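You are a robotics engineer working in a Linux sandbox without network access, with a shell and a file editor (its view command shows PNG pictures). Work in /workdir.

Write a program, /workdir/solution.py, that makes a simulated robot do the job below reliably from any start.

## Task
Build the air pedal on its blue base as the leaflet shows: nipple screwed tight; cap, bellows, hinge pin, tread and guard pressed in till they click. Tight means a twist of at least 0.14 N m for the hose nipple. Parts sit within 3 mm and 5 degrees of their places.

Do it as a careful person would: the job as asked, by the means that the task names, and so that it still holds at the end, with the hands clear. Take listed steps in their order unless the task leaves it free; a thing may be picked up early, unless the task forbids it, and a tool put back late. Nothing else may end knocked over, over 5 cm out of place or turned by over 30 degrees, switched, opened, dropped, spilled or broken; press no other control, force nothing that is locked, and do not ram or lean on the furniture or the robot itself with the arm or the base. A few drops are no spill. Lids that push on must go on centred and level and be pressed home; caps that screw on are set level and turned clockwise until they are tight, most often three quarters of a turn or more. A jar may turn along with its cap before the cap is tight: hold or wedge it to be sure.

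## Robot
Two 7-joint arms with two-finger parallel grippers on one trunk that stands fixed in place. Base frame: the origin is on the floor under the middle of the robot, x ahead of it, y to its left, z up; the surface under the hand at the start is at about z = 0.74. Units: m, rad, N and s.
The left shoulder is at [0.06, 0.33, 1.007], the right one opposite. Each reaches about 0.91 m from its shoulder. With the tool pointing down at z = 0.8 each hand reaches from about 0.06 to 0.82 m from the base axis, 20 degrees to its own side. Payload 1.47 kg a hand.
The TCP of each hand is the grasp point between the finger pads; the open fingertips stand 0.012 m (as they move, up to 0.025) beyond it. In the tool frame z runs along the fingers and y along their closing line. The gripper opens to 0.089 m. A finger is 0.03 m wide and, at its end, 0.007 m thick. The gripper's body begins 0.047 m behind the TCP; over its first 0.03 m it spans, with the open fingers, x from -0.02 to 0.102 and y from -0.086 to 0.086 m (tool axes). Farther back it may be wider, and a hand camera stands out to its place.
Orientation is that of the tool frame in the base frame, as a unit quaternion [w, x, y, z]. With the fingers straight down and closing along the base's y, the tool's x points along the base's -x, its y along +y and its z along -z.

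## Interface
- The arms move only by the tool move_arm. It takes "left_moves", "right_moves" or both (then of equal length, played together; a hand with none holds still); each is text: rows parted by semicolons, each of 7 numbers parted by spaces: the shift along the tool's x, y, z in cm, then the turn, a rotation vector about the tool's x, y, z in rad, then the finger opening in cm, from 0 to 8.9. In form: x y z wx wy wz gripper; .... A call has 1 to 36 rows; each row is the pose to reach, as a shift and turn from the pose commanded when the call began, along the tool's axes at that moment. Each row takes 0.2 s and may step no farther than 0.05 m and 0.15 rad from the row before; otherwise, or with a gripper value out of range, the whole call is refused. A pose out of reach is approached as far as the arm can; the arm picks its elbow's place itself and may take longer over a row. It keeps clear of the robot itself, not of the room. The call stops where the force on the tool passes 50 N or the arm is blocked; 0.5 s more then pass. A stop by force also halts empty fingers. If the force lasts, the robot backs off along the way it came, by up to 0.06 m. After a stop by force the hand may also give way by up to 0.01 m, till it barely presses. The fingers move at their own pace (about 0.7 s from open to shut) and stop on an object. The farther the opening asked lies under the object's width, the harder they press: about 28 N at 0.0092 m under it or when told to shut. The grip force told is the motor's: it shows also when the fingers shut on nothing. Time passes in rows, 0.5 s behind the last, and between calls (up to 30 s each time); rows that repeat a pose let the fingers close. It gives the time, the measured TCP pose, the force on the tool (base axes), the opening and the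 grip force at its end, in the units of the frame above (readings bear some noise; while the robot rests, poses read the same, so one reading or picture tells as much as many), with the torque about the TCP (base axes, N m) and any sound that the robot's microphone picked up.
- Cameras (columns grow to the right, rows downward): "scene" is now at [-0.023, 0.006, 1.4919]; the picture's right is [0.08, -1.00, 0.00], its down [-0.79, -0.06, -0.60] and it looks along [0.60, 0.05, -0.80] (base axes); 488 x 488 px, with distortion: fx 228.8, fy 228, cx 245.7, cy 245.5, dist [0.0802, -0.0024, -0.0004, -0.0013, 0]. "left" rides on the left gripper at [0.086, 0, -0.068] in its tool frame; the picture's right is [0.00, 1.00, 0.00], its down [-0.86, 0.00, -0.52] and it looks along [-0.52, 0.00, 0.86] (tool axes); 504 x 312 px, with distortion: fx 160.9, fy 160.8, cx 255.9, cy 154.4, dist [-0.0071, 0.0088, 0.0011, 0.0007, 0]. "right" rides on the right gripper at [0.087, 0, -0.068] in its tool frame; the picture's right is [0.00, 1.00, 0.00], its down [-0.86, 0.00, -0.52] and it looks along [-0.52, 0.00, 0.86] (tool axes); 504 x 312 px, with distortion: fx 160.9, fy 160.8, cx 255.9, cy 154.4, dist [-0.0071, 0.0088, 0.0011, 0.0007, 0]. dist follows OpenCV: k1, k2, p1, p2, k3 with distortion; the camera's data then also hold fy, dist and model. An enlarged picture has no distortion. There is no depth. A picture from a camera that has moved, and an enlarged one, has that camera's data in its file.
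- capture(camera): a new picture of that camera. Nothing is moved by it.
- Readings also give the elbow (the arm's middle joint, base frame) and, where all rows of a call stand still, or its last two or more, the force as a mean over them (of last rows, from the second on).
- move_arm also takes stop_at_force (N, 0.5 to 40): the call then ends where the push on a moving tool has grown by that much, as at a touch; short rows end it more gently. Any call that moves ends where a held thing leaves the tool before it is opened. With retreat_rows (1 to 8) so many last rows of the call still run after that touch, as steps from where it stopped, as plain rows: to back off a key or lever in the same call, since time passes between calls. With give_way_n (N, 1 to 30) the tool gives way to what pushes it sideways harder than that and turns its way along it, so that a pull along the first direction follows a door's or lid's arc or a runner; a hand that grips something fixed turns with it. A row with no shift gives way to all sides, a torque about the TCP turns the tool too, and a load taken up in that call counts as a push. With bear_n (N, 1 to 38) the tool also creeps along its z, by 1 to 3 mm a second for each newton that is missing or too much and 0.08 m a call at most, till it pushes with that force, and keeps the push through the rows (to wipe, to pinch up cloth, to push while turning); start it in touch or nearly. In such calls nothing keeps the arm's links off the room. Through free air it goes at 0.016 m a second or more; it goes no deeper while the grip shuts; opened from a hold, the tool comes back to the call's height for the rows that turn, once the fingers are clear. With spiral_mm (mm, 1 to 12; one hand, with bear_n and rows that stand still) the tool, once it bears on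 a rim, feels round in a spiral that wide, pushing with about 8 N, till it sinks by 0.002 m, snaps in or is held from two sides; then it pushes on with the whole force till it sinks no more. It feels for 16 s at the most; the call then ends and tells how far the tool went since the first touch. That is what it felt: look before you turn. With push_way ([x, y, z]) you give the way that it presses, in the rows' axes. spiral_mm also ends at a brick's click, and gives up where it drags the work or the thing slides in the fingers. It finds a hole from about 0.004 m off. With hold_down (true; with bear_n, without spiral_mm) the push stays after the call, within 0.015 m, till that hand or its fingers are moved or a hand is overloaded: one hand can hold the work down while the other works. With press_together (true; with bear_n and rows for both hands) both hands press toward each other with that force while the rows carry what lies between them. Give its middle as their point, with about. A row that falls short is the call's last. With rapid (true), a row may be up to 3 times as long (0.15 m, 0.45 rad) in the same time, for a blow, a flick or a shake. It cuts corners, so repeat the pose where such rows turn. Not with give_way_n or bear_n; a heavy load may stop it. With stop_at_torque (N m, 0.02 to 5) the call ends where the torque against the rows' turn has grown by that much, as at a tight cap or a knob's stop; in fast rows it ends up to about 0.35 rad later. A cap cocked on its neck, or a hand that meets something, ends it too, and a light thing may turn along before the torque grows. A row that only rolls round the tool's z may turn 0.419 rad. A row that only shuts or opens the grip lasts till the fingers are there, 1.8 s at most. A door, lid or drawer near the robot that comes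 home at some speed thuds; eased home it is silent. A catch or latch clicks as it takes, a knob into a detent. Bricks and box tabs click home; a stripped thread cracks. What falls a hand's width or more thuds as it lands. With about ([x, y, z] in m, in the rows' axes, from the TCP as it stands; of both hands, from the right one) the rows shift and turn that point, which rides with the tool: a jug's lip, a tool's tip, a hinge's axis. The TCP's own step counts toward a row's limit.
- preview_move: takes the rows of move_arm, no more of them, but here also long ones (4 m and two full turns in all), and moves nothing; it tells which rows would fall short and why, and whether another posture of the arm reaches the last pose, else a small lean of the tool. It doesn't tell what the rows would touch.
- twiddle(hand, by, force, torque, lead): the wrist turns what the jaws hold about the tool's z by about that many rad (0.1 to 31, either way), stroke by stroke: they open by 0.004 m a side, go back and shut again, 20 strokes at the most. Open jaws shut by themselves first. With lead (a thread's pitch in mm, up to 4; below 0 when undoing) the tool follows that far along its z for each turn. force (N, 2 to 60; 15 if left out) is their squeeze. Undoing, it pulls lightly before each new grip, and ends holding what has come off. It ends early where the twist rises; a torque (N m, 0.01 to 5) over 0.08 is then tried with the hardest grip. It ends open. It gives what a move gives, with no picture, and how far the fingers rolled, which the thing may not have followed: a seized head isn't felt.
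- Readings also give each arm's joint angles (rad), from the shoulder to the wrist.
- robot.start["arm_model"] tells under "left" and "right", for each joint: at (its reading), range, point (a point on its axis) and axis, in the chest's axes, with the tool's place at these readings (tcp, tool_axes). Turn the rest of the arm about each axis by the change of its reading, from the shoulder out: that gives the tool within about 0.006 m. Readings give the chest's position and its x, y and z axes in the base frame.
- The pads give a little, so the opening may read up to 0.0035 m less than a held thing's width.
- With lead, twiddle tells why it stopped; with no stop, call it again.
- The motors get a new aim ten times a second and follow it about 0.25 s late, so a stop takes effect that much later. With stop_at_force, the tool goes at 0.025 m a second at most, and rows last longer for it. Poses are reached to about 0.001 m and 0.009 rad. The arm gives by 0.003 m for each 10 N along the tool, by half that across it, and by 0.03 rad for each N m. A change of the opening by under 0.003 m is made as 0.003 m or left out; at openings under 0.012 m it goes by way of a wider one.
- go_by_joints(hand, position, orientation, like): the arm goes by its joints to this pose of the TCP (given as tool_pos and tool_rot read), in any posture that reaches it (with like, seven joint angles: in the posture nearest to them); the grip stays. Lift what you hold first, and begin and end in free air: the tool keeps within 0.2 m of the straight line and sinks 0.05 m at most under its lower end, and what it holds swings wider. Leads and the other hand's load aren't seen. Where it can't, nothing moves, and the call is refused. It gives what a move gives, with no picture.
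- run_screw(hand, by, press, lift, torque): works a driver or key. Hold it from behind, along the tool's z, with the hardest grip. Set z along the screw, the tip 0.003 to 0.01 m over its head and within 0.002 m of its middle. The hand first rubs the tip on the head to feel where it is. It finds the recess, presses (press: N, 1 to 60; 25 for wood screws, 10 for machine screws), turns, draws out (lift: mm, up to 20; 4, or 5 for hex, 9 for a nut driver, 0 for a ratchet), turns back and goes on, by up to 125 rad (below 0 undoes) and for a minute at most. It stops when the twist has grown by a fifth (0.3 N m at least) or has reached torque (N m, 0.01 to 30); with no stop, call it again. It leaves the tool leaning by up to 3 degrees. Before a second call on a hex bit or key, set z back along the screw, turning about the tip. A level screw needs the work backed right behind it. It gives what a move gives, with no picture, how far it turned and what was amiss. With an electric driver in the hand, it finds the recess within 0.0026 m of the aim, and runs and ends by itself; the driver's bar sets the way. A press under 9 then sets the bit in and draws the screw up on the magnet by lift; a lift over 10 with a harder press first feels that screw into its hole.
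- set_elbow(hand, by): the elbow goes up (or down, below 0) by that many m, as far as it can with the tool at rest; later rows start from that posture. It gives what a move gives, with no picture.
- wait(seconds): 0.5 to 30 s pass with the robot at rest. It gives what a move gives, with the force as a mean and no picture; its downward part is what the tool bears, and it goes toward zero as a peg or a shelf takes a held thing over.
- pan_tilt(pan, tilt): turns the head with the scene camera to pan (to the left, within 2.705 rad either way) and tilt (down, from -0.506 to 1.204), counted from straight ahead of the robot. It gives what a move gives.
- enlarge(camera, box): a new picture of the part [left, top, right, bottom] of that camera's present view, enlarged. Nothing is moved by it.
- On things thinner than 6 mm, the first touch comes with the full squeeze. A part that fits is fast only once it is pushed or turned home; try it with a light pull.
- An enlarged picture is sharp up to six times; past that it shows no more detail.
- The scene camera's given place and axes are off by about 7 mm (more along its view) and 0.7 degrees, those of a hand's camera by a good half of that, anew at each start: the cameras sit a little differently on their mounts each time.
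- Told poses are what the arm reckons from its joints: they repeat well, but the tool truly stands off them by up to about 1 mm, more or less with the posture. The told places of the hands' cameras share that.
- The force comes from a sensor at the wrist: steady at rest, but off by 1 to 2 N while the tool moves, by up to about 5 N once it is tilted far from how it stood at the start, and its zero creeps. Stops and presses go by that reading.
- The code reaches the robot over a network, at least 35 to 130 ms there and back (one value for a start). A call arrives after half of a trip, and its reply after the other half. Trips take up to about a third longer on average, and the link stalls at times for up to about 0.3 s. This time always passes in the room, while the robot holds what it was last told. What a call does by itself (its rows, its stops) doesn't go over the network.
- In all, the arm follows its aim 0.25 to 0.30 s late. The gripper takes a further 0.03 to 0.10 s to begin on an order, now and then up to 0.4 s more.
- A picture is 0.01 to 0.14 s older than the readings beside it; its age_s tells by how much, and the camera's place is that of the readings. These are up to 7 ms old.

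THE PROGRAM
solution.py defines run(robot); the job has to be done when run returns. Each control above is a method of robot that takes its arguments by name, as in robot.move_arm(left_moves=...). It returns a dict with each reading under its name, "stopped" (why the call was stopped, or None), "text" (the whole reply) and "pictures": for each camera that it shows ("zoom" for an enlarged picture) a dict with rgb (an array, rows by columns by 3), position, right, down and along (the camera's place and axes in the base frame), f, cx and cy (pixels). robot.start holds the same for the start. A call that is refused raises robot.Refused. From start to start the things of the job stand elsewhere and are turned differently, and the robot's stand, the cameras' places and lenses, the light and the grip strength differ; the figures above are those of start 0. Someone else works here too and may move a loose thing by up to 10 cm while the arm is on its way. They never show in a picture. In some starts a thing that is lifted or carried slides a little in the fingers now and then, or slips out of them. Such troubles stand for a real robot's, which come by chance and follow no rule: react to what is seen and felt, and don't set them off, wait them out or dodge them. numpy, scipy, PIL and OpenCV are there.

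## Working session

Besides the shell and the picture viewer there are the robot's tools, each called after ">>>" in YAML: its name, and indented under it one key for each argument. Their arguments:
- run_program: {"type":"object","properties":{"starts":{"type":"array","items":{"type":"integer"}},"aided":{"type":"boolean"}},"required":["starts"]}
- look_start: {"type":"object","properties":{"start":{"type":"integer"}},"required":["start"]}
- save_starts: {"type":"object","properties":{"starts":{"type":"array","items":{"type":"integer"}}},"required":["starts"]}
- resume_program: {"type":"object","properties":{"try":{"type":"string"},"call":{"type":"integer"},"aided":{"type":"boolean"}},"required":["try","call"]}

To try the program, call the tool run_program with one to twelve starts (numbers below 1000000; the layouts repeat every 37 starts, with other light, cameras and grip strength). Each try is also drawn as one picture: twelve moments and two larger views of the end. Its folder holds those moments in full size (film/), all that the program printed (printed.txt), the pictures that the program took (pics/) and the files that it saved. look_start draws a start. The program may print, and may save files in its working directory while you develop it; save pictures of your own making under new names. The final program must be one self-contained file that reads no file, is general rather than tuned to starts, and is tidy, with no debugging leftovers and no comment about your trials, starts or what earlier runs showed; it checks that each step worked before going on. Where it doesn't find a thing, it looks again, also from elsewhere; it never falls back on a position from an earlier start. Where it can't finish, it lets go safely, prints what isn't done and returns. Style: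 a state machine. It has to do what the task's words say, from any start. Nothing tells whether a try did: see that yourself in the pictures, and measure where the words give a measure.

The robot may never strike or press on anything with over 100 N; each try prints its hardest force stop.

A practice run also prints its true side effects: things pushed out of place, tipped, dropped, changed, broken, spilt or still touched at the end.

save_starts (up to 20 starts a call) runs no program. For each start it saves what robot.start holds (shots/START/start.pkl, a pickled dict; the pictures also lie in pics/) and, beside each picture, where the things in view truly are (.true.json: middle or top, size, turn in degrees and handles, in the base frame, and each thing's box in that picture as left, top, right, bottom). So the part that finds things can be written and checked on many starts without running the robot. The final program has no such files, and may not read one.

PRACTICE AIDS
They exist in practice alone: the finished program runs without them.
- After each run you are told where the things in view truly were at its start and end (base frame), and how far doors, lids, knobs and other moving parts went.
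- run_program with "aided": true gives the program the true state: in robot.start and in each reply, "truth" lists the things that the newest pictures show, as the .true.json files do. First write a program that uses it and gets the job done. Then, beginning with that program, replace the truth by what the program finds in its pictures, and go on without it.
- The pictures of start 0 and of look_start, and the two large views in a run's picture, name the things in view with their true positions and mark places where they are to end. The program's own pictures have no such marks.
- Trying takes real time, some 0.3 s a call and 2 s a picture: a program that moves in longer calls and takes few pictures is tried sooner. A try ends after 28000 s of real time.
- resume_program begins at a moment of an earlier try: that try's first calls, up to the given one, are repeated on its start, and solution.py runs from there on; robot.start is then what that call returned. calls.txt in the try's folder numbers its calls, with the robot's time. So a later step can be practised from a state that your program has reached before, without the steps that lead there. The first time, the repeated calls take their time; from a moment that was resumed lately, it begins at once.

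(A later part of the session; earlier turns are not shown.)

```bash
cd /workdir; cat src/d_plan.py
```

```text
# ----------------------------------------------------------------------------
# The bench, and how to move over it
# ----------------------------------------------------------------------------

TABLE = 0.74
DOWNWARD = np.diag([-1.0, 1.0, -1.0])
PLAY = 0.018
HOVER = 0.065
LIFT = 0.05
RUN_UP = 0.006
AWKWARD = 4.0
# Ways round an obstacle: so far up, and so far toward the robot.
DETOURS = ((0.02, 0), (0.06, 0), (0.04, 0.06), (0.11, 0), (0.06, 0.14), (0.18, 0))
ROUND = ('nipple', 'cap', 'bellows', 'spring', 'pin')


def on_side(height):
    """A thing lying with its x up and its z along the bench's x."""
    return frame((0, 0, height * MM), rot_z(np.pi) @ rot_y(-np.pi / 2))


def on_head(height):
    return frame((0, 0, height * MM), rot_x(np.pi))


# The ways in which each thing can rest on a level top.
RESTS = {
    'base': [frame()], 'board': [frame()], 'rest': [frame()], 'leaflet': [frame()], 'tread': [frame()],
    'nipple': [on_side(12.2)], 'cap': [on_side(7.4), frame()],
    'bellows': [frame()], 'spring': [frame(), on_side(8.3)],
    'treadle': [frame((0, 0, 13 * MM))], 'pin': [on_side(8)], 'guard': [on_side(25), frame()],
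}

# A way to pinch a part, in its frame. The hand comes along toward, or slopes from that about the closing
# axis (degrees); its lowest corner sinks so far past the point (mm).
Pinch = collections.namedtuple('Pinch', 'point closing toward width slopes sink')
X, Y, Z = np.eye(3)
LEANS = (0, 14, -14, 28, -28, 42, -42)
PINCHES = {
    'nipple': [Pinch((0, 0, z), Y, -X, 24.4, (0, 25, 45, -25, -34, -46, -52), 10) for z in (9, 12, 18)]
              + [Pinch((0, 0, 7), Y, -Z, 24.4, (0, 12, 24), 5.5), Pinch((0, 0, 8.5), Z, -X, 35, LEANS, 6)],
    'cap': [Pinch((0, 0, z), Y, -X, 14.8, (0, 25, 45, -25, -36, -44, -52, -60), 5.5) for z in (11, 14, 16)]
           + [Pinch((0, 0, 13), Y, -Z, 14.8, (0, 14, 28), 8), Pinch((0, 0, 7), Y, Z, 14.8, (0, -33, -46), 8),
              Pinch((0, 0, 9.5), Z, -X, 19, LEANS, 5)],
    'bellows': [Pinch((0, 0, 15), Y, -Z, 44, (0, 14, 28, 42), 9), Pinch((0, 0, 17), Y, -X, 44, (0, -34), 10),
                Pinch((6, 0, 15), Y, -Z, 44, (42, 50), 9)],
    'spring': [Pinch((0, 0, 22), Y, -Z, 16.6, (0, 14, 28, 42), 9),
               Pinch((0, 0, 23), Y, -X, 16.6, (0, -25, -33, -46, -52), 6), Pinch((0, 0, 14.8), Z, -X, 29.5, LEANS, 5)],
    'pin': [Pinch((0, 0, z), Y, -X, 16, (0, -12), 5.8) for z in (19, 22)]
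           + [Pinch((0, 0, 8), Y, -X, 16, (0, 25, -25, 42, -42), 5.5)],
    'treadle': [Pinch((x, 0, 7), Y, -Z, 58, LEANS, 9) for x in (55, 42, 70)],
    'tread': [Pinch((x, 0, 8), Y, -Z, 48, LEANS + (52, -52), 5) for x in (0, 15, 28)],
    'guard': [Pinch((14, s * 48, 55), Y, -X, 3, (0, 25, 45, -20, -32, -46), 12) for s in SIDES]
             + [Pinch((14, 0, 93.5), Z, -X, 3, LEANS, 12), Pinch((0, 0, 88), X, -Z, 50, LEANS[:5], 10)],
}
KNURL, KNURL_OPEN = Pinch((0, 0, 8), Y, -Z, 24.4, (), 5), 0.036

# How far under a part's width the fingers are told to shut, and how far the soft parts give.
SQUEEZE = collections.defaultdict(lambda: 0.012, bellows=0.011, spring=0.007)
SOFT = {'bellows': 0.011, 'tread': 0.007}

# The steps of the leaflet. A part goes to its seat (in the base's frame) along way. It is free till it is
# within clear of the seat, goes on by itself to within hang, and is then fastened (mm).
Step = collections.namedtuple('Step', 'kind seat way clear hang fasten')
STEPS = [
    Step('nipple', frame((BOSS[0] * MM, 0, 23 * MM)), -Z, 9, 4, 'screw'),
    Step('cap', frame((BOSS[0] * MM, 0, 35 * MM)), -Z, 14, 1.3, 'press'),
    Step('bellows', frame((STUD[0] * MM, 0, 11 * MM)), -Z, 9, 1.3, 'press'),
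    Step('spring', frame((POST[0] * MM, POST[1] * MM, 11 * MM)), -Z, 16, 0, None),
    Step('spring', frame((POST[0] * MM, -POST[1] * MM, 11 * MM)), -Z, 16, 0, None),
    Step('treadle', frame((HINGE[0] * MM, 0, HINGE[1] * MM)), -Z, 28, 0, None),
    Step('pin', frame((HINGE[0] * MM, -38 * MM, HINGE[1] * MM), rot_z(-np.pi / 2)) @ on_side(0), Y, 78.4, 1.3, 'press'),
    Step('tread', frame(((HINGE[0] + np.mean(PEG_HOLES)) * MM, 0, 40.7 * MM)), -Z, 3, 1.3, 'press'),
    Step('guard', frame((SLOT[0] * MM, 0, 11 * MM)), -Z, 14, 1.3, 'press'),
]
SEAT_OF = {step.kind: step.seat for step in STEPS}


def twins(kind):
    """The poses of a part, in its own frame, in which it looks and works the same."""
    count = 16 if kind in ROUND else 2 if kind in ('tread', 'guard') else 1
    turns = [frame(R=rot_z(2 * np.pi * k / count)) for k in range(count)]
    if kind == 'spring':
        turns += [on_head(29.5) @ T for T in turns]
    return np.array(turns)


def like(kind, pose, model):
    """Of the poses in which a part looks the same as at pose, the one that is turned least from the model."""
    alike = pose @ twins(kind)
    pose = alike[np.einsum('nij,ij->n', alike[:, :3, :3], model[:3, :3]).argmax()]
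    if kind in ROUND:
        return frame(pose[:3, 3], rot(swing(model[:3, 2], pose[:3, 2])) @ model[:3, :3])
    return pose


def squared(kind, pose):
    """The pose of a part; a round one that does not stand is rolled about its axis till its y is level."""
    return pose @ frame(R=rot_z(heading(pose[2]))) if kind in ROUND and abs(pose[2, 2]) < 0.99 else pose


def pinch_pose(pinch, slope, side):
    """The tool's pose in the frame of a part that it pinches."""
    y, z = side * pinch.closing, rot(slope * pinch.closing) @ pinch.toward
    R = np.stack([np.cross(y, z), y, z], 1)
    lean = abs(slope)
    across = (14.5 - pinch.sink * np.sin(lean)) * min(1, lean / rad(25))
    depth = (pinch.sink - (14.5 - across) * np.sin(lean)) / np.cos(lean)
    on_pad = np.array([across * np.sign(R[:, 0] @ pinch.toward), 0, tip_length(pinch.width * MM) / MM - depth])
    return frame((pinch.point - R @ on_pad) * MM, R)


@functools.lru_cache(None)
def holds(kind):
    """All ways to hold a part: poses of the tool in its frame, the widths, and how poor each is."""
    found = []
    for rank, pinch in enumerate(PINCHES[kind]):
        balls = hand_balls(pinch.width * MM + PLAY)
        for slope, side in itertools.product(rad(pinch.slopes), SIDES):
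            pose = pinch_pose(pinch, slope, side)
            if (SHAPES[kind].gap(carry(pose, balls[:, :3])) > balls[:, 3] + 0.002).all():
                fault = 0.04 * rank + 0.5 * abs(slope) + 0.5 * (kind in ROUND) * pinch.closing[2]
                found.append((pose, pinch.width * MM, fault))
    return [np.array(column) for column in zip(*found)]


class Thing:
    """fitted: it sits on the base. glimpse: how it showed in the wide picture in which it was found."""

    def __init__(self, kind, pose):
        self.kind, self.shape, self.pose = kind, SHAPES[kind], pose
        self.fitted = False
        self.glimpse = None

    @property
    def corners(self):
        return carry(self.pose, self.shape.corners)

    @property
    def middle(self):
        return carry(self.pose, self.shape.middle)


def place_balls(poses, balls):
    centres = balls[:, :3] @ poses[:, :3, :3].transpose(0, 2, 1) + poses[:, None, :3, 3]
    return np.concatenate([centres, np.broadcast_to(balls[:, 3:], centres.shape[:2] + (1,))], 2)


def backed(poses, distance):
    """Tool poses drawn back along their fingers."""
    return poses @ frame((0, 0, -distance))


def spread_for(width):
    return min(width + PLAY, WIDEST)


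# tool is where the hand takes the part, and hold that pose in the part's frame.
Plan = collections.namedtuple('Plan', 'cost arm width tool hold stopover')
Shove = collections.namedtuple('Shove', 'cost frees arm pose slide')


def cheapest(choices):
    return min(choices, key=lambda choice: choice.cost, default=None)


class Bench:
    """What stands where, and how much room that leaves for a hand. shunned: tool poses that did not work."""

    def __init__(self):
        self.things = []
        self.base = None
        self.surroundings = []
        self.sides = (-0.45, 0.45)
        self.shunned = []

    def fence(self, base):
        """Keeps the hands off the other jobs at the two sides of the base."""
        motor = block((50, 400), (-800, -545), (0, 200))
        cord = prism(np.vstack([arc((190, -425), 85, 0, 180, 9), [(120, -570), (275, -570)]]), 0, 13)
        plug = block((232, 288), (-490, -385), (0, 26))
        side_job = block((20, 120), (430, 900), (0, 220))
        side_parts = block((-300, 120), (440, 900), (0, 35))
        self.surroundings = [(Shape([solid]), frame(base.pose[:3, 3]))
                             for solid in (motor, cord, plug, side_job, side_parts)]
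        self.sides = base.pose[1, 3] + np.array([-0.47, 0.385])

    def move_base(self, pose):
        for thing in self.things:
            if thing.fitted:
                thing.pose = pose @ np.linalg.solve(self.base.pose, thing.pose)
        self.base.pose = pose

    def within(self, places):
        x, y = places[..., 0], places[..., 1]
        return (x > 0.29) & (x < 1.0) & (y > self.sides[0]) & (y < self.sides[1])

    def besides(self, *things):
        return [thing for thing in self.things if thing not in things]

    def all(self, *kinds):
        return [thing for thing in self.things if thing.kind in kinds]

    def forget(self, *things):
        self.things = self.besides(*things)

    def obstacles(self, without=()):
        return self.surroundings + [(t.shape, t.pose) for t in self.things if t not in without]

    def gaps(self, balls, without=(), enough=0.01):
        """For each set of balls, its clearance from the table and from every obstacle."""
        flat = balls.reshape(-1, 4)
        lows, highs = (np.ascontiguousarray(flat.T[:3] + s * (flat[:, 3] + enough)) for s in (-1, 1))
        gaps = [(balls[..., 2] - balls[..., 3]).min(1) - TABLE]
        for shape, pose in self.obstacles(without):
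            corners = carry(pose, shape.corners)
            near = np.nonzero(((lows < corners.max(0)[:, None]) & (highs > corners.min(0)[:, None])).all(0))[0]
            gap = np.full(len(flat), enough)
            if len(near):
                radii = flat[near, 3]
                gap[near] = shape.gap(carry(inv(pose), flat[near, :3]), radii + enough) - radii
            gaps.append(gap.reshape(balls.shape[:2]).min(1))
        return np.stack(gaps, 1)

    def crowding(self, poses, opening, without=(), least=0.0012):
        """How tight it is for a hand at each pose: 0 if free, infinite if it would touch."""
        gaps = self.gaps(place_balls(poses, hand_balls(opening)), without)
        cost = np.sum(np.maximum(0, 1 - gaps / np.r_[0.004, [0.010] * (gaps.shape[1] - 1)]) ** 2, 1)
        return np.where(gaps.min(1) > least, cost, np.inf)

    def effort(self, arm, poses):
        """The strain of an arm at each pose, infinite if it cannot be there."""
        postures, strain = arm.chain.inverse(poses)
        free = self.gaps(arm.chain.link_balls(postures)).min(1) > 0.005
        off_trunk = backed(poses, 0.25)[:, 0, 3] > 0.22
        return np.where(free & off_trunk, strain, np.inf)

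    def distaste(self, poses):
        """The added cost of tool poses that are like shunned ones."""
        return sum(1.5 * ((np.linalg.norm(poses[:, :3, 3] - pose[:3, 3], axis=1) < 0.012)
                          & (np.einsum('nij,ij->n', poses[:, :3, :3], pose[:3, :3]) > 2.92)) for pose in self.shunned)

    def access(self, arm, thing, poses, widths, rise, least=0.0012):
        """The cost of taking or leaving a thing with the tool at each pose; it comes or goes by rise."""
        cost = np.where(poses[:, 2, 2] < -0.3, 0.0, np.inf)
        if thing.kind in ROUND:
            cost[np.abs(poses[:, 2, 1]) > 0.3] = np.inf
        if abs(unit(rise)[2]) < 0.5:
            # Hand and camera stay behind a part that goes in sideways: the other hand stands ahead of it.
            cost[(poses[:, :3, 0] @ unit(rise) < 0) | (poses[:, :3, 2] @ unit(rise) > 0.1)] = np.inf
        cost += self.distaste(poses)
        lifted = shifted(poses, rise)
        for width in np.unique(widths):
            wide = spread_for(width)
            for where, opening, without in (
                    (poses, width, [thing]), (poses, wide, [arm.load]), (lifted, width, [thing]),
                    (backed(poses, 0.025), wide, [thing]), (shifted(poses, rise / 2), width, [thing]),
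                    (backed(poses, HOVER), wide, [thing])):
                todo = np.nonzero((widths == width) & np.isfinite(cost))[0]
                if len(todo):
                    cost[todo] += 0.4 * self.crowding(where[todo], opening, without, least)
        for where in (poses, lifted, backed(poses, HOVER)):
            todo = np.nonzero(np.isfinite(cost))[0]
            if len(todo):
                cost[todo] += 0.4 * self.effort(arm, where[todo])
        return cost

    def costs(self, arm, thing, places, which, rise=LIFT * UP):
        """For a thing at each of the places and each chosen hold: the least cost, that tool pose, that hold."""
        poses, widths, _ = holds(thing.kind)
        alike = twins(thing.kind)[None]
        grips = np.broadcast_to(alike @ poses[which, None], (len(places), len(which)) + alike.shape[1:])
        tools = places[:, None, None] @ grips
        widths = np.broadcast_to(widths[which][None, :, None], tools.shape[:3])
        cost = self.access(arm, thing, tools.reshape(-1, 4, 4), widths.ravel(), rise).reshape(tools.shape[:3])
        best = cost.argmin(2)[..., None, None, None]
        return cost.min(2), np.take_along_axis(tools, best, 2)[:, :, 0], np.take_along_axis(grips, best, 2)[:, :, 0]

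    def options(self, arms, thing, place, rise=LIFT * UP):
        """For each arm: the cost of every hold of a thing at a place, the tool poses and the holds."""
        faults = holds(thing.kind)[2]
        found = {}
        for arm in arms:
            cost, tools, grips = self.costs(arm, thing, place[None], np.arange(len(faults)), rise)
            found[arm] = cost[0] + faults / 2, tools[0], grips[0]
        return found

    def free_places(self, thing):
        """Poses in which a thing could be put down in the open, handy for the arms."""
        spots = np.array([(x, y, TABLE) for x in np.arange(0.42, 0.66, 0.03) for y in np.arange(-0.42, 0.43, 0.03)])
        obstacles = self.obstacles([thing])
        room = np.min([shape.gap(carry(inv(pose), spots + 0.005 * UP)) for shape, pose in obstacles], axis=0)
        room -= thing.shape.radius
        chosen = []
        for side in SIDES:
            merit = np.minimum(room, 0.07) - 0.12 * np.linalg.norm(spots[:, :2] - (0.5, side * 0.22), axis=1)
            best = np.where((room > 0.01) & (spots[:, 1] * side > 0), merit, -np.inf)
            chosen += [spots[best.argmax()]] * bool(np.isfinite(best.max()))
        places = []
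        for spot, rest in itertools.product(chosen, RESTS[thing.kind]):
            centred = shifted(rest, -carry(rest, thing.shape.middle) * [1, 1, 0])
            count = 1 if thing.kind in ROUND and abs(rest[2, 2]) > 0.5 else 12
            places += [frame(spot, rot_z(2 * np.pi * k / count)) @ centred for k in range(count)]
        return np.array(places).reshape(-1, 4, 4)

    def plan(self, arms, thing, seat, rise, placing):
        """How to take a thing so that one of the placing arms can bring it to its seat; at worst at infinite cost.

        If no good hold serves both ends, the plan leads to a place where it can be taken anew, once or twice."""
        leave = {arm: option[0] for arm, option in self.options(placing, thing, seat, rise).items()}
        take, plans, widths = self.options(arms, thing, thing.pose), [], holds(thing.kind)[1]
        for arm in placing:
            cost, tools, grips = take[arm]
            k = (cost + leave[arm]).argmin()
            plans.append(Plan(cost[k] + leave[arm][k], arm, widths[k], tools[k], grips[k], None))
        if cheapest(plans).cost > 1.6:
            places, onward = self.handy_places(thing, leave)
            plans += self.stopovers(thing, take, places, onward)
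            if cheapest(plans).cost > AWKWARD and len(places):
                there = {arm: self.costs(arm, thing, places, np.arange(len(widths)))[0] for arm in arms}
                leave = {arm: (cost / 2 + onward[:, None]).min(0) for arm, cost in there.items()}
                plans += self.stopovers(thing, take, *self.handy_places(thing, leave, 1.5))
        return cheapest(plans)

    def handy_places(self, thing, leave, slack=1.0):
        """Free places from which a thing can go on, and the cost of that. leave: what each hold costs later."""
        places = self.free_places(thing)
        onward = np.full(len(places), np.inf)
        for arm, cost in leave.items():
            which = [k for k in np.argsort(cost)[:32] if np.isfinite(cost[k])]
            if which and len(places):
                onward = np.minimum(onward, (self.costs(arm, thing, places, which)[0] + cost[which]).min(1))
        good = onward < min(onward.min(initial=np.inf) + slack, 1e3)
        return places[good], onward[good]

    def stopovers(self, thing, take, places, onward):
        """For each arm, the best plan to bring a thing to one of the places."""
        widths = holds(thing.kind)[1]
        for arm, (cost, tools, grips) in take.items() if len(places) else ():
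            which = [k for k in np.argsort(cost)[:max(16, 100 // len(places))] if np.isfinite(cost[k])]
            if which:
                total = 0.5 * (self.costs(arm, thing, places, which)[0] + cost[which]) + onward[:, None] + 0.8
                i, j = np.unravel_index(total.argmin(), total.shape)
                yield Plan(total[i, j], arm, widths[which[j]], tools[which[j]], grips[which[j]], places[i])

    def allows(self, arm, thing, tool, plan):
        """Whether a plan still works with the tool at a slightly different pose."""
        return np.isfinite(self.access(arm, thing, tool[None], np.array([plan.width]), LIFT * UP, 0.0)[0])

    def drop_off(self, arm, places, rise):
        """Of the places for the thing that an arm holds, the one that suits its hold best; None if none does."""
        thing = arm.load
        places = (np.array(places)[:, None] @ twins(thing.kind)).reshape(-1, 4, 4)
        widths = np.full(len(places), max(arm.opening, 0.003))
        cost = self.access(arm, thing, places @ arm.hold, widths, rise, least=-0.0005)
        return places[cost.argmin()] if np.isfinite(cost.min()) else None

    def slides(self, thing):
        """The ways (m) by which a thing can slide along the table without running into another."""
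        rim, found = np.insert(carry(thing.pose, thing.shape.rim), 3, 0.0, axis=1), []
        lengths = np.arange(0, 0.101, 0.0125)
        for yaw in rad(np.arange(0, 360, 30)):
            way = rot_z(yaw) @ X
            gaps = self.gaps(rim + lengths[:, None, None] * np.r_[way, 0], [thing])[:, 1:]
            free = (gaps > np.minimum(gaps[0] - 0.001, 0.003)).all(1)
            free &= self.within(thing.middle + lengths[:, None] * way)
            found += [length * way for length in lengths[np.cumprod(free) > 0][2::2]]
        return found

    def pushing(self, arm, thing, slide):
        """The cost and the first pose of the best way for the tips of shut fingers to slide a thing.

        They push low down if they can, but high up to topple a thing that stands on its head."""
        way, balls, rim = unit(slide), hand_balls(0.0), carry(thing.pose, thing.shape.rim)
        balls = balls[balls[:, 2] > tip_length(0.0) - 0.04]
        outward = unit(np.cross(thing.middle - arm.chain.points[0], UP))
        low, tall, rear = rim[:, 2].min(), np.ptp(rim[:, 2]), ((thing.middle - rim) @ way).max()
        heights = (0.003, min(0.012, 0.7 * tall))[::-1 if thing.pose[2, 2] < -0.9 else 1]
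        poses, cost = [], []
        for lean, yaw, height in itertools.product((0, 15, 30, 42), range(0, 360, 45), heights):
            R = rot(rad(lean) * outward) @ rot_z(heading(way) + rad(yaw)) @ DOWNWARD
            centres = balls[:, :3] @ R.T
            bottom = (centres[:, 2] - balls[:, 3]).min()
            reaching = centres[:, 2] - balls[:, 3] - bottom < tall - height
            front = centres[reaching] @ way + balls[reaching, 3]
            nose = centres[reaching][front > front.max() - 0.002].mean(0)
            place = thing.middle - nose - way * (rear + RUN_UP + front.max() - nose @ way)
            poses.append(frame((*place[:2], low + height - bottom), R))
            cost.append(2 * (1 + R[2, 2]) + 0.6 * (height != heights[0]))
        poses, cost = np.array(poses), np.array(cost)
        cost += self.distaste(poses) + self.crowding(shifted(poses, 0.03 * UP), 0.0)
        for share in (0, 0.5, 1):
            cost += 0.4 * self.crowding(shifted(poses, share * (slide + RUN_UP * way)), 0.0, [thing])
        for shift in (0 * UP, LIFT * UP, slide):
            cost += 0.4 * self.effort(arm, shifted(poses, shift))
        return cost.min(), poses[cost.argmin()]

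    def shoves(self, arms, thing, wanted):
        """The ways to slide a thing so as to get at the wanted one: cost, whether it frees that, arm, pose, slide."""
        start = thing.pose
        for slide in self.slides(thing):
            pushes = [(*self.pushing(arm, thing, slide), arm) for arm in arms]
            cost, pose, arm = min(pushes, key=lambda push: push[0])
            if np.isfinite(cost):
                thing.pose = shifted(start, slide)
                take = min(costs.min() for costs, _, _ in self.options(arms, wanted, wanted.pose).values())
                far = min(np.linalg.norm(wanted.middle - other.chain.points[0]) for other in arms)
                thing.pose = start
                total = min(take, 3) + 0.3 * cost + 12 * far + 8 * np.linalg.norm(slide)
                yield Shove(total, take < 3, arm, pose, slide)

    def shove(self, arms, thing):
        """The best way to slide a thing, or else a loose part next to it, so that it can be taken; or None."""
        found = list(self.shoves(arms, thing, thing))
        for other in self.all(*SEAT_OF):
            near = other.shape.gap(carry(inv(other.pose), thing.corners)).min() < 0.04
            if near and other is not thing and not other.fitted and not any(shove.frees for shove in found):
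                found += [shove for shove in self.shoves(arms, other, thing) if shove.frees]
        return cheapest(found)

    def tips_at(self, arms, thing, point, way, opening):
        """The arm and the pose that best bring the fingertips to a point on a thing, to push it along way."""
        if abs(way[2]) > 0.5:
            yaws, leans = rad(np.arange(0, 360, 20)), rad([0, 15, -15, 30, -30, 42, -42])
            turns = [rot_z(yaw) @ rot_y(lean) @ DOWNWARD for yaw in yaws for lean in leans]
        else:
            turns = [rot(lean * np.cross(way, UP)) @ rot_z(heading(way)) @ DOWNWARD
                     for lean in rad([20, 12, 30])]
        edges = [(14.5 * MM * np.sign(np.round(R[:, 0] @ way, 3)), 0, tip_length(opening)) for R in turns]
        poses = np.array([frame(point - R @ edge, R) for R, edge in zip(turns, edges)])
        cost = 3 * (1 + poses[:, 2, 2]) + self.crowding(poses, opening, [thing])
        cost += self.crowding(shifted(poses, 0.03 * UP - 0.012 * way), opening)
        found = []
        for rank, arm in enumerate(arms):
            total = cost + 0.3 * rank + 0.5 * sum(self.effort(arm, shifted(poses, dz * UP)) for dz in (-0.005, 0.042))
            found.append((total.min(), rank, arm, poses[total.argmin()]))
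        if not np.isfinite(min(found)[0]):
            raise Setback('no fingertip can get to the ' + thing.kind)
        return min(found)[2:]

    def stroke(self, arms, thing, seat):
        """The arm, the first pose and the angle of the clockwise stroke that best turns a part on its seat."""
        yaws, found = rad(np.arange(180, -180, -10)), []
        for (rank, arm), slope in itertools.product(enumerate(arms), (0, 12, -12, 24, -24, 36, -36, 46, -46)):
            hold = pinch_pose(KNURL, rad(slope), 1)
            poses = np.array([seat @ frame(R=rot_z(yaw)) @ hold for yaw in yaws])
            postures = arm.chain.inverse(poses)[0]
            cost = self.effort(arm, poses) + self.effort(arm, backed(poses, 0.05))
            cost += self.crowding(poses, KNURL_OPEN, [thing, self.base])
            cost[~np.isfinite(self.crowding(poses, KNURL_OPEN, [thing]))] = np.inf
            cost[np.abs(postures - np.roll(postures, 1, 0)).max(1) > 0.6] = np.inf
            for first, count in itertools.product(range(36), range(6, 17)):
                run = np.arange(first, first + count) % 36
                found.append((cost[run].mean() / 2 + cost[run].max() / 4 + 16 / count + abs(slope) / 60 + 0.2 * rank,
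                              len(found), arm, poses[first], rad(10) * (count - 1)))
        if not np.isfinite(min(found)[0]):
            raise Setback('no hand can turn the ' + thing.kind)
        return min(found)[2:]

    def outlook(self, arm, target, yaws, distance=0.22):
        """A pose from which a hand's camera sees a point past the fingers, turned by one of the yaws."""
        outward = unit(np.cross(target - arm.chain.points[0], UP))
        sight = np.array([0.087 - 0.25 * distance, 0, 0.97 * distance - 0.068])
        turns = [(lean, rot(rad(lean) * outward) @ rot_z(yaw) @ DOWNWARD) for lean in (0, 15, 30) for yaw in yaws]
        poses = np.array([frame(target - R @ sight, R) for _, R in turns])
        cost = self.effort(arm, poses) + self.crowding(poses, WIDEST) + [lean / 100 for lean, _ in turns]
        if not np.isfinite(cost.min()):
            raise Setback('the %s hand cannot look there' % arm.side)
        return poses[cost.argmin()]

    def bulk(self, arm, poses):
        """Balls that cover a hand and its load at each pose."""
        balls = hand_balls(arm.opening)
        if arm.load:
            balls = np.vstack([balls, np.insert(carry(inv(arm.hold), arm.load.shape.rim), 3, 0.001, axis=1)])
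        return place_balls(poses, balls)

    def stand_off(self, arm, room=0.012):
        """Takes a hand that is close to something into free air, the way that has most room."""
        def gaps(poses):
            return np.minimum(self.gaps(self.bulk(arm, poses), [arm.load], room + 0.02).min(1), room)
        for _ in range(3):
            if gaps(arm.pose[None])[0] >= room:
                return
            merits, ways = [], [UP, -arm.pose[:3, 2], unit(UP + arm.homeward(arm.pose[:3, 3]))]
            for way in ways:
                poses = np.array([shifted(arm.pose, way * distance) for distance in (0.008, 0.016, 0.028, 0.04)])
                merits.append(gaps(poses).sum() + np.isfinite(arm.chain.inverse(poses[-1:], arm.joints)[1][0]))
            arm.line(shifted(arm.aim, 0.04 * ways[np.argmax(merits)]), pace=0.01)

    def route(self, arm, start, end, splits=3):
        """Postures through which an arm gets from start to end with room to spare."""
        path = np.linspace(start, end, 25)
        poses = arm.chain.forward(path)[0]
        balls = np.concatenate([self.bulk(arm, poses), arm.chain.link_balls(path)], 1)
        gaps = self.gaps(balls, [arm.load], 0.03).min(1)
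        places = poses[:, :3, 3]
        tight = gaps.min() < min(0.02, 0.8 * gaps[0], 0.8 * gaps[-1])
        sags = places[:, 2].min() < min(places[0, 2], places[-1, 2]) - 0.035
        strays = np.linalg.norm(places - np.linspace(places[0], places[-1], 25), axis=1).max() > 0.17
        if not (tight or sags or strays or np.abs(end - start).max() > 2.8):
            return [end]
        k = int(np.clip(gaps.argmin(), 3, 21)) if tight else 12
        middle = np.linspace(places[0], places[-1], 25)[k]
        for rise, retreat in DETOURS if splits else ():
            place = (places[k] + middle) / 2 + retreat * arm.homeward(middle)
            place[2] = max(places[k, 2], middle[2]) + rise
            via, strain = arm.chain.inverse(frame(place, poses[k, :3, :3])[None], path[k])
            if np.isfinite(strain[0]):
                legs = [self.route(arm, a, b, splits - 1) for a, b in ((start, via[0]), (via[0], end))]
                if all(legs):
                    return legs[0] + legs[1]
        return []

    def travel(self, arm, goal):
        """Takes a hand through free air to a pose."""
        postures, strain = arm.chain.inverse(goal[None])
        for room in (0.012, 0.06) if np.isfinite(strain[0]) else ():
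            self.stand_off(arm, room)
            stages = self.route(arm, arm.joints, postures[0])
            if stages:
                break
        else:
            raise Setback('the %s arm has no free way' % arm.side)
        for k, posture in enumerate(stages, 1):
            if not arm.swing_to(goal if k == len(stages) else arm.chain.forward(posture[None])[0][0], posture):
                raise Setback('the %s arm was stopped: %s' % (arm.side, arm.stopped))

    def park(self, arm):
        side = 1 if arm.side == 'left' else -1
        goal = frame((0.33, side * 0.47, 0.98), rot_z(side * np.pi / 2) @ DOWNWARD)
        if apart(arm.pose, goal)[0] > 0.02:
            self.travel(arm, goal)
```

```bash
cd /workdir; grep -v '^     ' runs/047_start100023/log.txt | grep -v 'true base' | cut -c1-200 | sed -n '/^SURVEY step 2/,/^SURVEY step 3/p' | grep -v '^   base' | head -170
```

```text
SURVEY step 2 bellows  [calls 147 views 48 real 694s] l tilt 0 yaw 90 camv
TAKE step 2 bellows  [calls 148 views 50 real 702s] l tilt 0 yaw 90 camv
   plan bellows left cost 0.03 w 44 tilt 0 yaw 89 camv 
    ~ true bellows [412.0 5.0 755.0] yaw 150.0 tilt 0 mine [411.0 6.2 754.6]
   seek v50 left bellows 0.99 at [410.8 5.9 755.6] moved [-0.2 -0.4 1.0][-0.0 0.0 -0.0]
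    ~ true bellows [412.0 5.0 755.0] yaw 150.0 tilt 0 mine [410.8 5.9 755.6]
   refine v51 take_state bellows 0.60 [0.0 -0.1 -0.4][0.0 0.0 -0.0]
   refine v51 take_state bellows 0.59 [0.0 -0.1 -0.2][0.0 0.0 -0.0]
SEAT step 2 bellows  [calls 156 views 52 real 723s] l tilt 0 yaw 89 camv
!! SETBACK the left arm was stopped: stopped (left hand): the held thing left the tool; the commanded pose is now the measured one
RECOVER step 2 bellows  [calls 157 views 52 real 726s] l tilt 0 yaw 139 camv
SURVEY step 2 bellows  [calls 159 views 52 real 728s] l tilt 0 yaw 138 camv
   seek v54 scene bellows 0.93 at [488.9 -68.4 754.7] moved [2.6 -0.8 0.2][-0.0 -0.0 0.0]
TAKE step 2 bellows  [calls 160 views 55 real 738s] l tilt 0 yaw 90 camv
   plan bellows left cost 0.03 w 44 tilt 0 yaw 89 camv 
    ~ true bellows [488.0 -69.0 755.0] yaw 126.0 tilt 180 mine [488.9 -68.4 754.7]
   seek v55 left bellows 0.85 at [487.4 -68.1 755.9] moved [-1.5 0.4 1.2][0.0 0.0 -0.0]
    ~ true bellows [488.0 -69.0 755.0] yaw 126.0 tilt 180 mine [487.4 -68.1 755.9]
   refine v56 take_state bellows 0.59 [0.2 -0.3 0.9][-0.0 0.0 0.0]
   refine v56 take_state bellows 0.55 [0.2 -0.3 1.0][-0.0 0.0 0.0]
SEAT step 2 bellows  [calls 168 views 57 real 764s] l tilt 0 yaw 89 camv
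    ~ true bellows [614.0 0.0 809.0] yaw -144.0 tilt 180 mine [613.8 0.3 810.8]
   load v57 bellows 0.51/0.56 in tool [-0.2 0.1 0.3][-0.0 0.2 -0.0]
    ~ true bellows [614.0 0.0 777.0] yaw -144.0 tilt 180 mine [613.3 -0.3 779.5]
   load v58 bellows 0.50/0.54 in tool [-0.0 -0.2 0.1][0.0 0.0 -0.0]
   push depth 22.0 limit 4 -> went 2.9 side [0.4 -0.3 0.0] force 5.1 clicks 0
   short 11.0 off [0.0 -0.3 0.0][0.0 0.1 0.0]
   short 11.1 off [0.0 -0.3 0.0][0.0 0.1 0.0]
    ~ true bellows [614.0 0.0 778.0] yaw -144.0 tilt 180 mine [613.6 -0.2 779.7]
   load v59 bellows 0.49/0.54 in tool [0.2 0.1 -0.3][-0.0 -0.2 0.0]
   push depth 22.0 limit 4 -> went 1.8 side [0.3 -0.1 0.0] force 4.3 clicks 0
   short 11.7 off [0.3 -0.4 -0.0][0.0 0.3 0.0]
   short 11.8 off [0.3 -0.5 -0.0][0.0 0.3 0.0]
    ~ true bellows [614.0 0.0 776.0] yaw -144.0 tilt 180 mine [613.7 -0.6 778.7]
   load v60 bellows 0.48/0.52 in tool [0.0 -0.0 0.0][-0.0 -0.0 0.0]
   push depth 22.0 limit 4 -> went 2.8 side [0.2 0.2 0.0] force 4.4 clicks 0
   short 11.5 off [-1.4 -0.1 -0.0][0.1 -0.3 0.0]
   short 11.5 off [-1.4 -0.1 -0.0][0.1 -0.3 0.0]
    ~ true bellows [612.0 0.0 778.0] yaw -144.0 tilt 180 mine [612.2 -0.5 779.7]
   load v61 bellows 0.49/0.54 in tool [0.0 -0.0 0.0][-0.0 -0.0 -0.0]
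   push depth 22.0 limit 4 -> went 2.5 side [0.1 -0.1 0.0] force 5.3 clicks 0
   short 11.6 off [1.7 -0.3 -0.0][0.1 -0.2 0.0]
   short 11.6 off [1.7 -0.4 -0.0][0.1 -0.2 0.0]
    ~ true bellows [615.0 0.0 777.0] yaw -144.0 tilt 180 mine [614.9 -0.3 779.2]
   load v62 bellows 0.49/0.53 in tool [0.0 0.0 0.0][-0.0 -0.0 0.0]
   push depth 22.0 limit 4 -> went 2.9 side [0.2 0.1 0.0] force 5.1 clicks 0
   short 11.3 off [0.4 1.2 -0.0][0.1 0.2 0.0]
   short 11.4 off [0.4 1.2 -0.0][0.1 0.3 0.0]
    ~ true bellows [614.0 1.0 777.0] yaw -144.0 tilt 179 mine [613.6 1.3 779.4]
   load v63 bellows 0.52/0.54 in tool [-0.2 0.3 0.3][0.0 0.2 -0.0]
   push depth 22.0 limit 4 -> went 3.1 side [-0.1 0.0 0.0] force 4.3 clicks 0
   short 11.1 off [0.5 -2.1 -0.0][0.1 -0.1 0.0]
   short 11.2 off [0.4 -2.1 -0.0][0.1 0.2 0.0]
    ~ true bellows [615.0 -2.0 777.0] yaw -144.0 tilt 179 mine [614.4 -2.2 779.6]
   load v64 bellows 0.49/0.52 in tool [0.2 -0.3 -0.3][-0.0 -0.2 0.0]
   push depth 22.0 limit 4 -> went 2.6 side [0.5 -0.3 0.0] force 4.8 clicks 0
   short 11.4 off [-3.3 -0.8 -0.0][-0.6 -0.3 -0.0]
   short 11.4 off [-3.4 -0.7 -0.0][-0.5 -0.3 -0.0]
    ~ true bellows [610.0 0.0 777.0] yaw -144.0 tilt 180 mine [609.6 -0.4 779.3]
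   load v65 bellows 0.51/0.54 in tool [-0.3 0.0 0.2][0.0 0.2 -0.0]
   push depth 22.0 limit 4 -> went 3.3 side [-0.1 -0.3 0.0] force 4.9 clicks 0
   short 11.0 off [4.0 -0.4 -0.0][0.1 0.2 0.0]
   short 11.1 off [3.4 -0.2 -0.0][0.1 0.2 0.0]
    ~ true bellows [618.0 0.0 777.0] yaw -144.0 tilt 179 mine [617.5 -0.4 779.5]
   load v66 bellows 0.47/0.52 in tool [0.3 -0.0 -0.2][-0.0 -0.2 0.0]
   push depth 22.0 limit 4 -> went 2.5 side [0.3 -0.4 0.0] force 5.5 clicks 0
   short 11.6 off [0.1 -0.6 -0.0][0.1 -0.3 -0.0]
   short 11.7 off [0.1 -0.6 -0.0][0.1 -0.3 -0.0]
    ~ true bellows [613.0 -1.0 777.0] yaw -144.0 tilt 179 mine [613.0 -1.4 779.4]
   load v67 bellows 0.47/0.51 in tool [-0.0 -0.0 0.0][-0.0 0.0 -0.0]
!! SETBACK the bellows does not go in
RECOVER step 2 bellows  [calls 244 views 68 real 919s] l tilt 0 yaw 179 camv
PUT_DOWN step 2 bellows  [calls 247 views 68 real 925s] l tilt 0 yaw 179 camv
   push depth 20.0 limit 2 -> went 2.5 side [0.2 -0.2 0.0] force 2.5 clicks 0
SURVEY step 2 bellows  [calls 256 views 68 real 949s] l tilt 0 yaw 67 camv
   seek v70 scene bellows 0.94 at [421.0 -210.9 754.7] moved [1.0 -0.9 0.2][-0.0 -0.0 -0.0]
TAKE step 2 bellows  [calls 258 views 71 real 960s] l tilt 0 yaw 89 camv
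   plan bellows right cost 0.08 w 44 tilt 0 yaw -67 camv 
    ~ true bellows [421.0 -211.0 755.0] yaw 104.0 tilt 180 mine [421.0 -210.9 754.7]
   seek v71 right bellows 0.88 at [420.3 -209.7 756.6] moved [-0.7 1.1 1.8][0.0 0.0 0.0]
    ~ true bellows [421.0 -211.0 755.0] yaw 104.0 tilt 180 mine [420.3 -209.7 756.6]
   refine v72 take_state bellows 0.62 [-0.1 0.1 0.1][0.0 -0.0 -0.0]
   refine v72 take_state bellows 0.58 [-0.1 0.1 0.1][0.0 0.0 -0.0]
SEAT step 2 bellows  [calls 266 views 73 real 982s] r tilt 0 yaw -67 camv
    ~ true bellows [615.0 1.0 808.0] yaw 166.0 tilt 180 mine [613.9 0.8 810.8]
   load v73 bellows 0.54/0.62 in tool [-0.7 1.3 -0.1][0.0 0.3 -0.0]
    ~ true bellows [615.0 0.0 777.0] yaw 166.0 tilt 180 mine [614.2 1.3 779.1]
   load v74 bellows 0.54/0.61 in tool [0.1 -0.0 -0.0][0.0 -0.0 0.0]
   push depth 22.0 limit 4 -> went 2.6 side [0.8 0.1 0.0] force 4.5 clicks 1
   short 11.3 off [0.9 0.4 -0.0][0.1 -0.1 -0.0]
   short 11.4 off [0.9 0.4 0.0][-0.1 0.0 0.0]
    ~ true bellows [616.0 0.0 777.0] yaw 165.0 tilt 179 mine [615.0 1.1 778.8]
   load v75 bellows 0.51/0.55 in tool [0.0 0.2 0.0][0.0 -0.0 0.0]
   push depth 22.0 limit 4 -> went 3.0 side [-0.2 0.0 0.0] force 4.9 clicks 1
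   short 11.3 off [0.5 0.4 -0.0][0.1 -0.2 -0.0]
   short 11.4 off [0.4 0.3 0.0][-0.1 0.0 -0.0]
    ~ true bellows [616.0 0.0 778.0] yaw 165.0 tilt 179 mine [614.6 1.2 779.6]
   load v76 bellows 0.51/0.53 in tool [0.0 -0.2 0.1][-0.0 0.0 -0.0]
   push depth 22.0 limit 4 -> went 3.0 side [0.2 0.4 0.0] force 4.2 clicks 1
   short 11.3 off [1.9 0.5 0.0][-0.0 0.0 0.0]
   short 11.4 off [2.0 0.5 0.0][-0.0 0.0 0.0]
    ~ true bellows [617.0 1.0 777.0] yaw 165.0 tilt 179 mine [615.4 2.1 779.0]
   load v77 bellows 0.49/0.52 in tool [0.5 -1.2 -0.0][-0.0 -0.3 0.0]
   push depth 22.0 limit 4 -> went 3.6 side [0.5 0.2 0.0] force 5.3 clicks 1
   short 11.4 off [-0.9 0.1 -0.0][-0.1 -0.3 -0.0]
   short 11.5 off [-0.8 0.1 -0.0][-0.1 -0.2 -0.0]
    ~ true bellows [615.0 1.0 778.0] yaw 165.0 tilt 179 mine [613.7 0.7 779.7]
   load v78 bellows 0.49/0.55 in tool [-0.0 0.0 -0.0][0.0 0.0 -0.0]
   push depth 22.0 limit 4 -> went 2.9 side [0.3 0.0 0.0] force 5.0 clicks 1
   short 11.5 off [0.5 -0.6 -0.0][0.5 0.2 0.0]
   short 11.6 off [0.5 -0.7 -0.0][0.5 0.3 0.0]
    ~ true bellows [617.0 0.0 777.0] yaw 165.0 tilt 178 mine [615.0 -0.0 779.2]
   load v79 bellows 0.48/0.52 in tool [-0.0 -0.0 -0.0][0.0 0.0 -0.0]
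   push depth 22.0 limit 4 -> went 2.3 side [0.4 0.3 0.0] force 5.4 clicks 1
   short 11.4 off [0.3 2.4 -0.0][-0.1 -0.3 -0.0]
   short 11.5 off [0.3 2.4 -0.0][-0.1 -0.2 -0.0]
    ~ true bellows [616.0 3.0 777.0] yaw 165.0 tilt 179 mine [614.4 3.2 778.7]
   load v80 bellows 0.51/0.54 in tool [-0.7 1.2 -0.4][0.0 0.2 -0.0]
   push depth 22.0 limit 4 -> went 3.3 side [0.1 0.0 0.0] force 4.2 clicks 1
   short 11.5 off [4.0 0.2 0.0][-0.1 -0.0 -0.0]
   short 11.5 off [4.1 0.2 0.0][-0.1 -0.0 -0.0]
    ~ true bellows [619.0 0.0 777.0] yaw 165.0 tilt 179 mine [618.2 1.1 779.7]
   load v81 bellows 0.47/0.50 in tool [0.7 -1.2 0.4][-0.0 -0.2 0.0]
   push depth 22.0 limit 4 -> went 2.7 side [0.0 0.2 0.0] force 4.4 clicks 1
   short 11.3 off [-3.4 0.8 -0.0][0.1 0.2 0.0]
   short 11.4 off [-3.3 0.7 -0.0][0.1 0.4 0.0]
    ~ true bellows [613.0 2.0 778.0] yaw 165.0 tilt 179 mine [611.2 1.6 779.5]
   load v82 bellows 0.43/0.55 in tool [-0.9 0.5 0.4][-4.2 -0.0 -0.0]
   push depth 22.0 limit 4 -> went 2.5 side [0.1 0.3 0.0] force 4.1 clicks 1
   short 11.2 off [0.5 0.7 -0.0][-0.2 -0.4 -0.0]
   short 11.3 off [0.5 0.7 -0.0][-0.2 -0.3 -0.0]
    ~ true bellows [615.0 2.0 778.0] yaw 165.0 tilt 176 mine [614.7 2.5 779.4]
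   load v83 bellows 0.49/0.55 in tool [0.9 -0.5 -0.4][4.2 0.0 0.0]
!! SETBACK the bellows does not go in
RECOVER step 2 bellows  [calls 340 views 84 real 1138s] r tilt 4 yaw 0 camv
PUT_DOWN step 2 bellows  [calls 343 views 84 real 1145s] r tilt 4 yaw 0 camv
   push depth 20.0 limit 2 -> went 3.1 side [0.0 0.1 0.0] force 3.0 clicks 1
SURVEY step 2 bellows  [calls 351 views 84 real 1165s] r tilt 0 yaw -22 camv
   seek v86 scene bellows 0.93 at [421.6 -210.7 754.7] moved [1.6 -0.7 0.2][-0.0 -0.0 0.0]
TAKE step 2 bellows  [calls 352 views 87 real 1172s] r tilt 0 yaw -90 camv
   plan bellows left cost 0.19 w 44 tilt 14 yaw 112 cam^ 
    ~ true bellows [421.0 -210.0 755.0] yaw 143.0 tilt 180 mine [421.6 -210.7 754.7]
   seek v87 left bellows 0.87 at [420.4 -210.0 756.0] moved [-1.2 0.7 1.4][-0.1 0.0 -0.0]
    ~ true bellows [421.0 -210.0 755.0] yaw 143.0 tilt 180 mine [420.4 -210.0 756.0]
   refine v88 take_state bellows 0.51 [0.0 0.1 0.6][-0.0 0.0 -0.0]
   refine v88 take_state bellows 0.51 [0.0 0.0 0.6][0.0 0.0 -0.0]
!! SETBACK the bellows has slipped out
RECOVER step 2 bellows  [calls 361 views 89 real 1191s] l tilt 13 yaw 112 cam^
SURVEY step 2 bellows  [calls 363 views 89 real 1193s] l tilt 13 yaw 112 cam^
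   seek v91 scene bellows 0.94 at [420.6 -211.0 754.7] moved [1.4 -0.4 0.2][-0.0 -0.0 0.0]
TAKE step 2 bellows  [calls 365 views 92 real 1203s] l tilt 0 yaw 90 camv
   plan bellows left cost 0.19 w 44 tilt 14 yaw 112 cam^ 
    ~ true bellows [420.0 -211.0 755.0] yaw 152.0 tilt 180 mine [420.6 -211.0 754.7]
   seek v92 left bellows 0.87 at [419.2 -210.2 755.9] moved [-1.4 0.7 1.2][-0.1 0.0 -0.0]
    ~ true bellows [420.0 -211.0 755.0] yaw 152.0 tilt 180 mine [419.2 -210.2 755.9]
   refine v93 take_state bellows 0.51 [0.2 -0.1 0.6][-0.0 0.0 -0.0]
   refine v93 take_state bellows 0.52 [0.2 -0.1 0.6][-0.0 0.0 -0.0]
SEAT step 2 bellows  [calls 374 views 94 real 1223s] l tilt 14 yaw 112 cam^
    ~ true bellows [614.0 1.0 809.0] yaw -163.0 tilt 180 mine [613.4 1.2 810.8]
   load v94 bellows 0.57/0.59 in tool [-0.0 0.0 -0.3][-0.0 0.0 -0.0]
    ~ true bellows [615.0 -1.0 777.0] yaw -163.0 tilt 180 mine [613.8 -0.1 779.7]
   load v95 bellows 0.53/0.55 in tool [0.1 0.0 -0.1][0.0 -0.0 0.0]
   push depth 22.0 limit 4 -> went 2.7 side [0.4 -0.5 0.0] force 6.3 clicks 0
   short 11.2 off [0.5 -0.6 -0.0][0.3 -0.3 -0.0]
   short 11.3 off [0.6 -0.6 -0.0][0.3 -0.2 -0.0]
    ~ true bellows [615.0 0.0 777.0] yaw -162.0 tilt 178 mine [614.0 -0.4 779.5]
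   load v96 bellows 0.51/0.54 in tool [0.0 -0.1 -0.1][-0.0 0.0 -0.0]
   push depth 22.0 limit 4 -> went 2.5 side [0.3 0.1 0.0] force 6.0 clicks 0
   short 11.4 off [0.6 -0.3 -0.0][-0.2 0.1 0.0]
   short 11.4 off [0.5 -0.3 -0.0][-0.2 0.3 0.0]
```

```bash
cd /workdir; cat dev/ov.py; python3 dev/ov.py 47_100023 4 0.75 50 51 54 55 56 57 71 72 87 88; grep -n 'true bellows' runs/047_start100023/log.txt | awk '{print $10,$11}' | uniq -c | tail -20
```

```text
# ov.py run[_start] cols scale views... -> /tmp/m.png
import sys
args=sys.argv[1:]
exec(open('/workdir/dev/ld.py').read())
def rundir(a):
    r,_,s=a.partition('_'); return sorted(glob.glob('/workdir/runs/%03d_start%s'%(int(r),s or '*')))[0]
def getview(d,n):
    q=pickle.load(open('%s/v/%03d.pkl'%(d,n),'rb')); T=q['told']
    v=View(dict(rgb=cv2.imdecode(q['jpg'],1),right=T[:3,0],down=T[:3,1],along=T[:3,2],position=T[:3,3],f=q['f'],cx=q['centre'][0],cy=q['centre'][1]))
    v.pose=q['pose']; v.eye=v.pose[:3,3]; v.hand=q['hand']; v.drawn=q['drawn']; v.n=n; v.cam=q['cam']; return v
def drawn(v,sc):
    im=cv2.resize(v.rgb[...,::-1],None,fx=sc,fy=sc,interpolation=cv2.INTER_CUBIC)
    for (tag,kind,pose,others),col in zip(v.drawn,[(255,0,255),(0,255,255),(255,255,0),(0,0,255)]*5):
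        o=Outline(v,SHAPES[kind],pose,covers_in(v,[Thing(*t) for t in others]),6/sc)
        for p in (o.pixels+0.5)*sc-0.5: cv2.circle(im,(int(round(p[0]*4)),int(round(p[1]*4))),3,col,-1,cv2.LINE_AA,2)
    if v.hand: im=im[::-1,::-1].copy()
    cv2.putText(im,'v%d %s '%(v.n,v.cam)+' '.join(d[1] for d in v.drawn),(3,12),0,0.45,(0,0,255),1); return im
if __name__=='__main__' and args:
    ims=[]; d=rundir(args[0])
    for a in args[3:]:
        if ':' in a: r,a=a.split(':'); d=rundir(r)
        lo,_,hi=a.partition('-')
        ims+=[drawn(getview(d,n),float(args[2])) for n in range(int(lo),int(hi or lo)+1)]
    tile(ims,int(args[1]))
      4 tilt 180
      1 tilt 179
      2 tilt 180
      1 tilt 179
      3 tilt 180
      1 tilt 179
      1 tilt 180
      3 tilt 90
      1 tilt 179
      1 tilt 180
      3 tilt 179
      2 tilt 180
      1 tilt 179
      6 tilt 180
      1 tilt 176
      1 tilt 175
      6 tilt 180
      3 tilt 90
     11 tilt 4
      8 tilt 0
```

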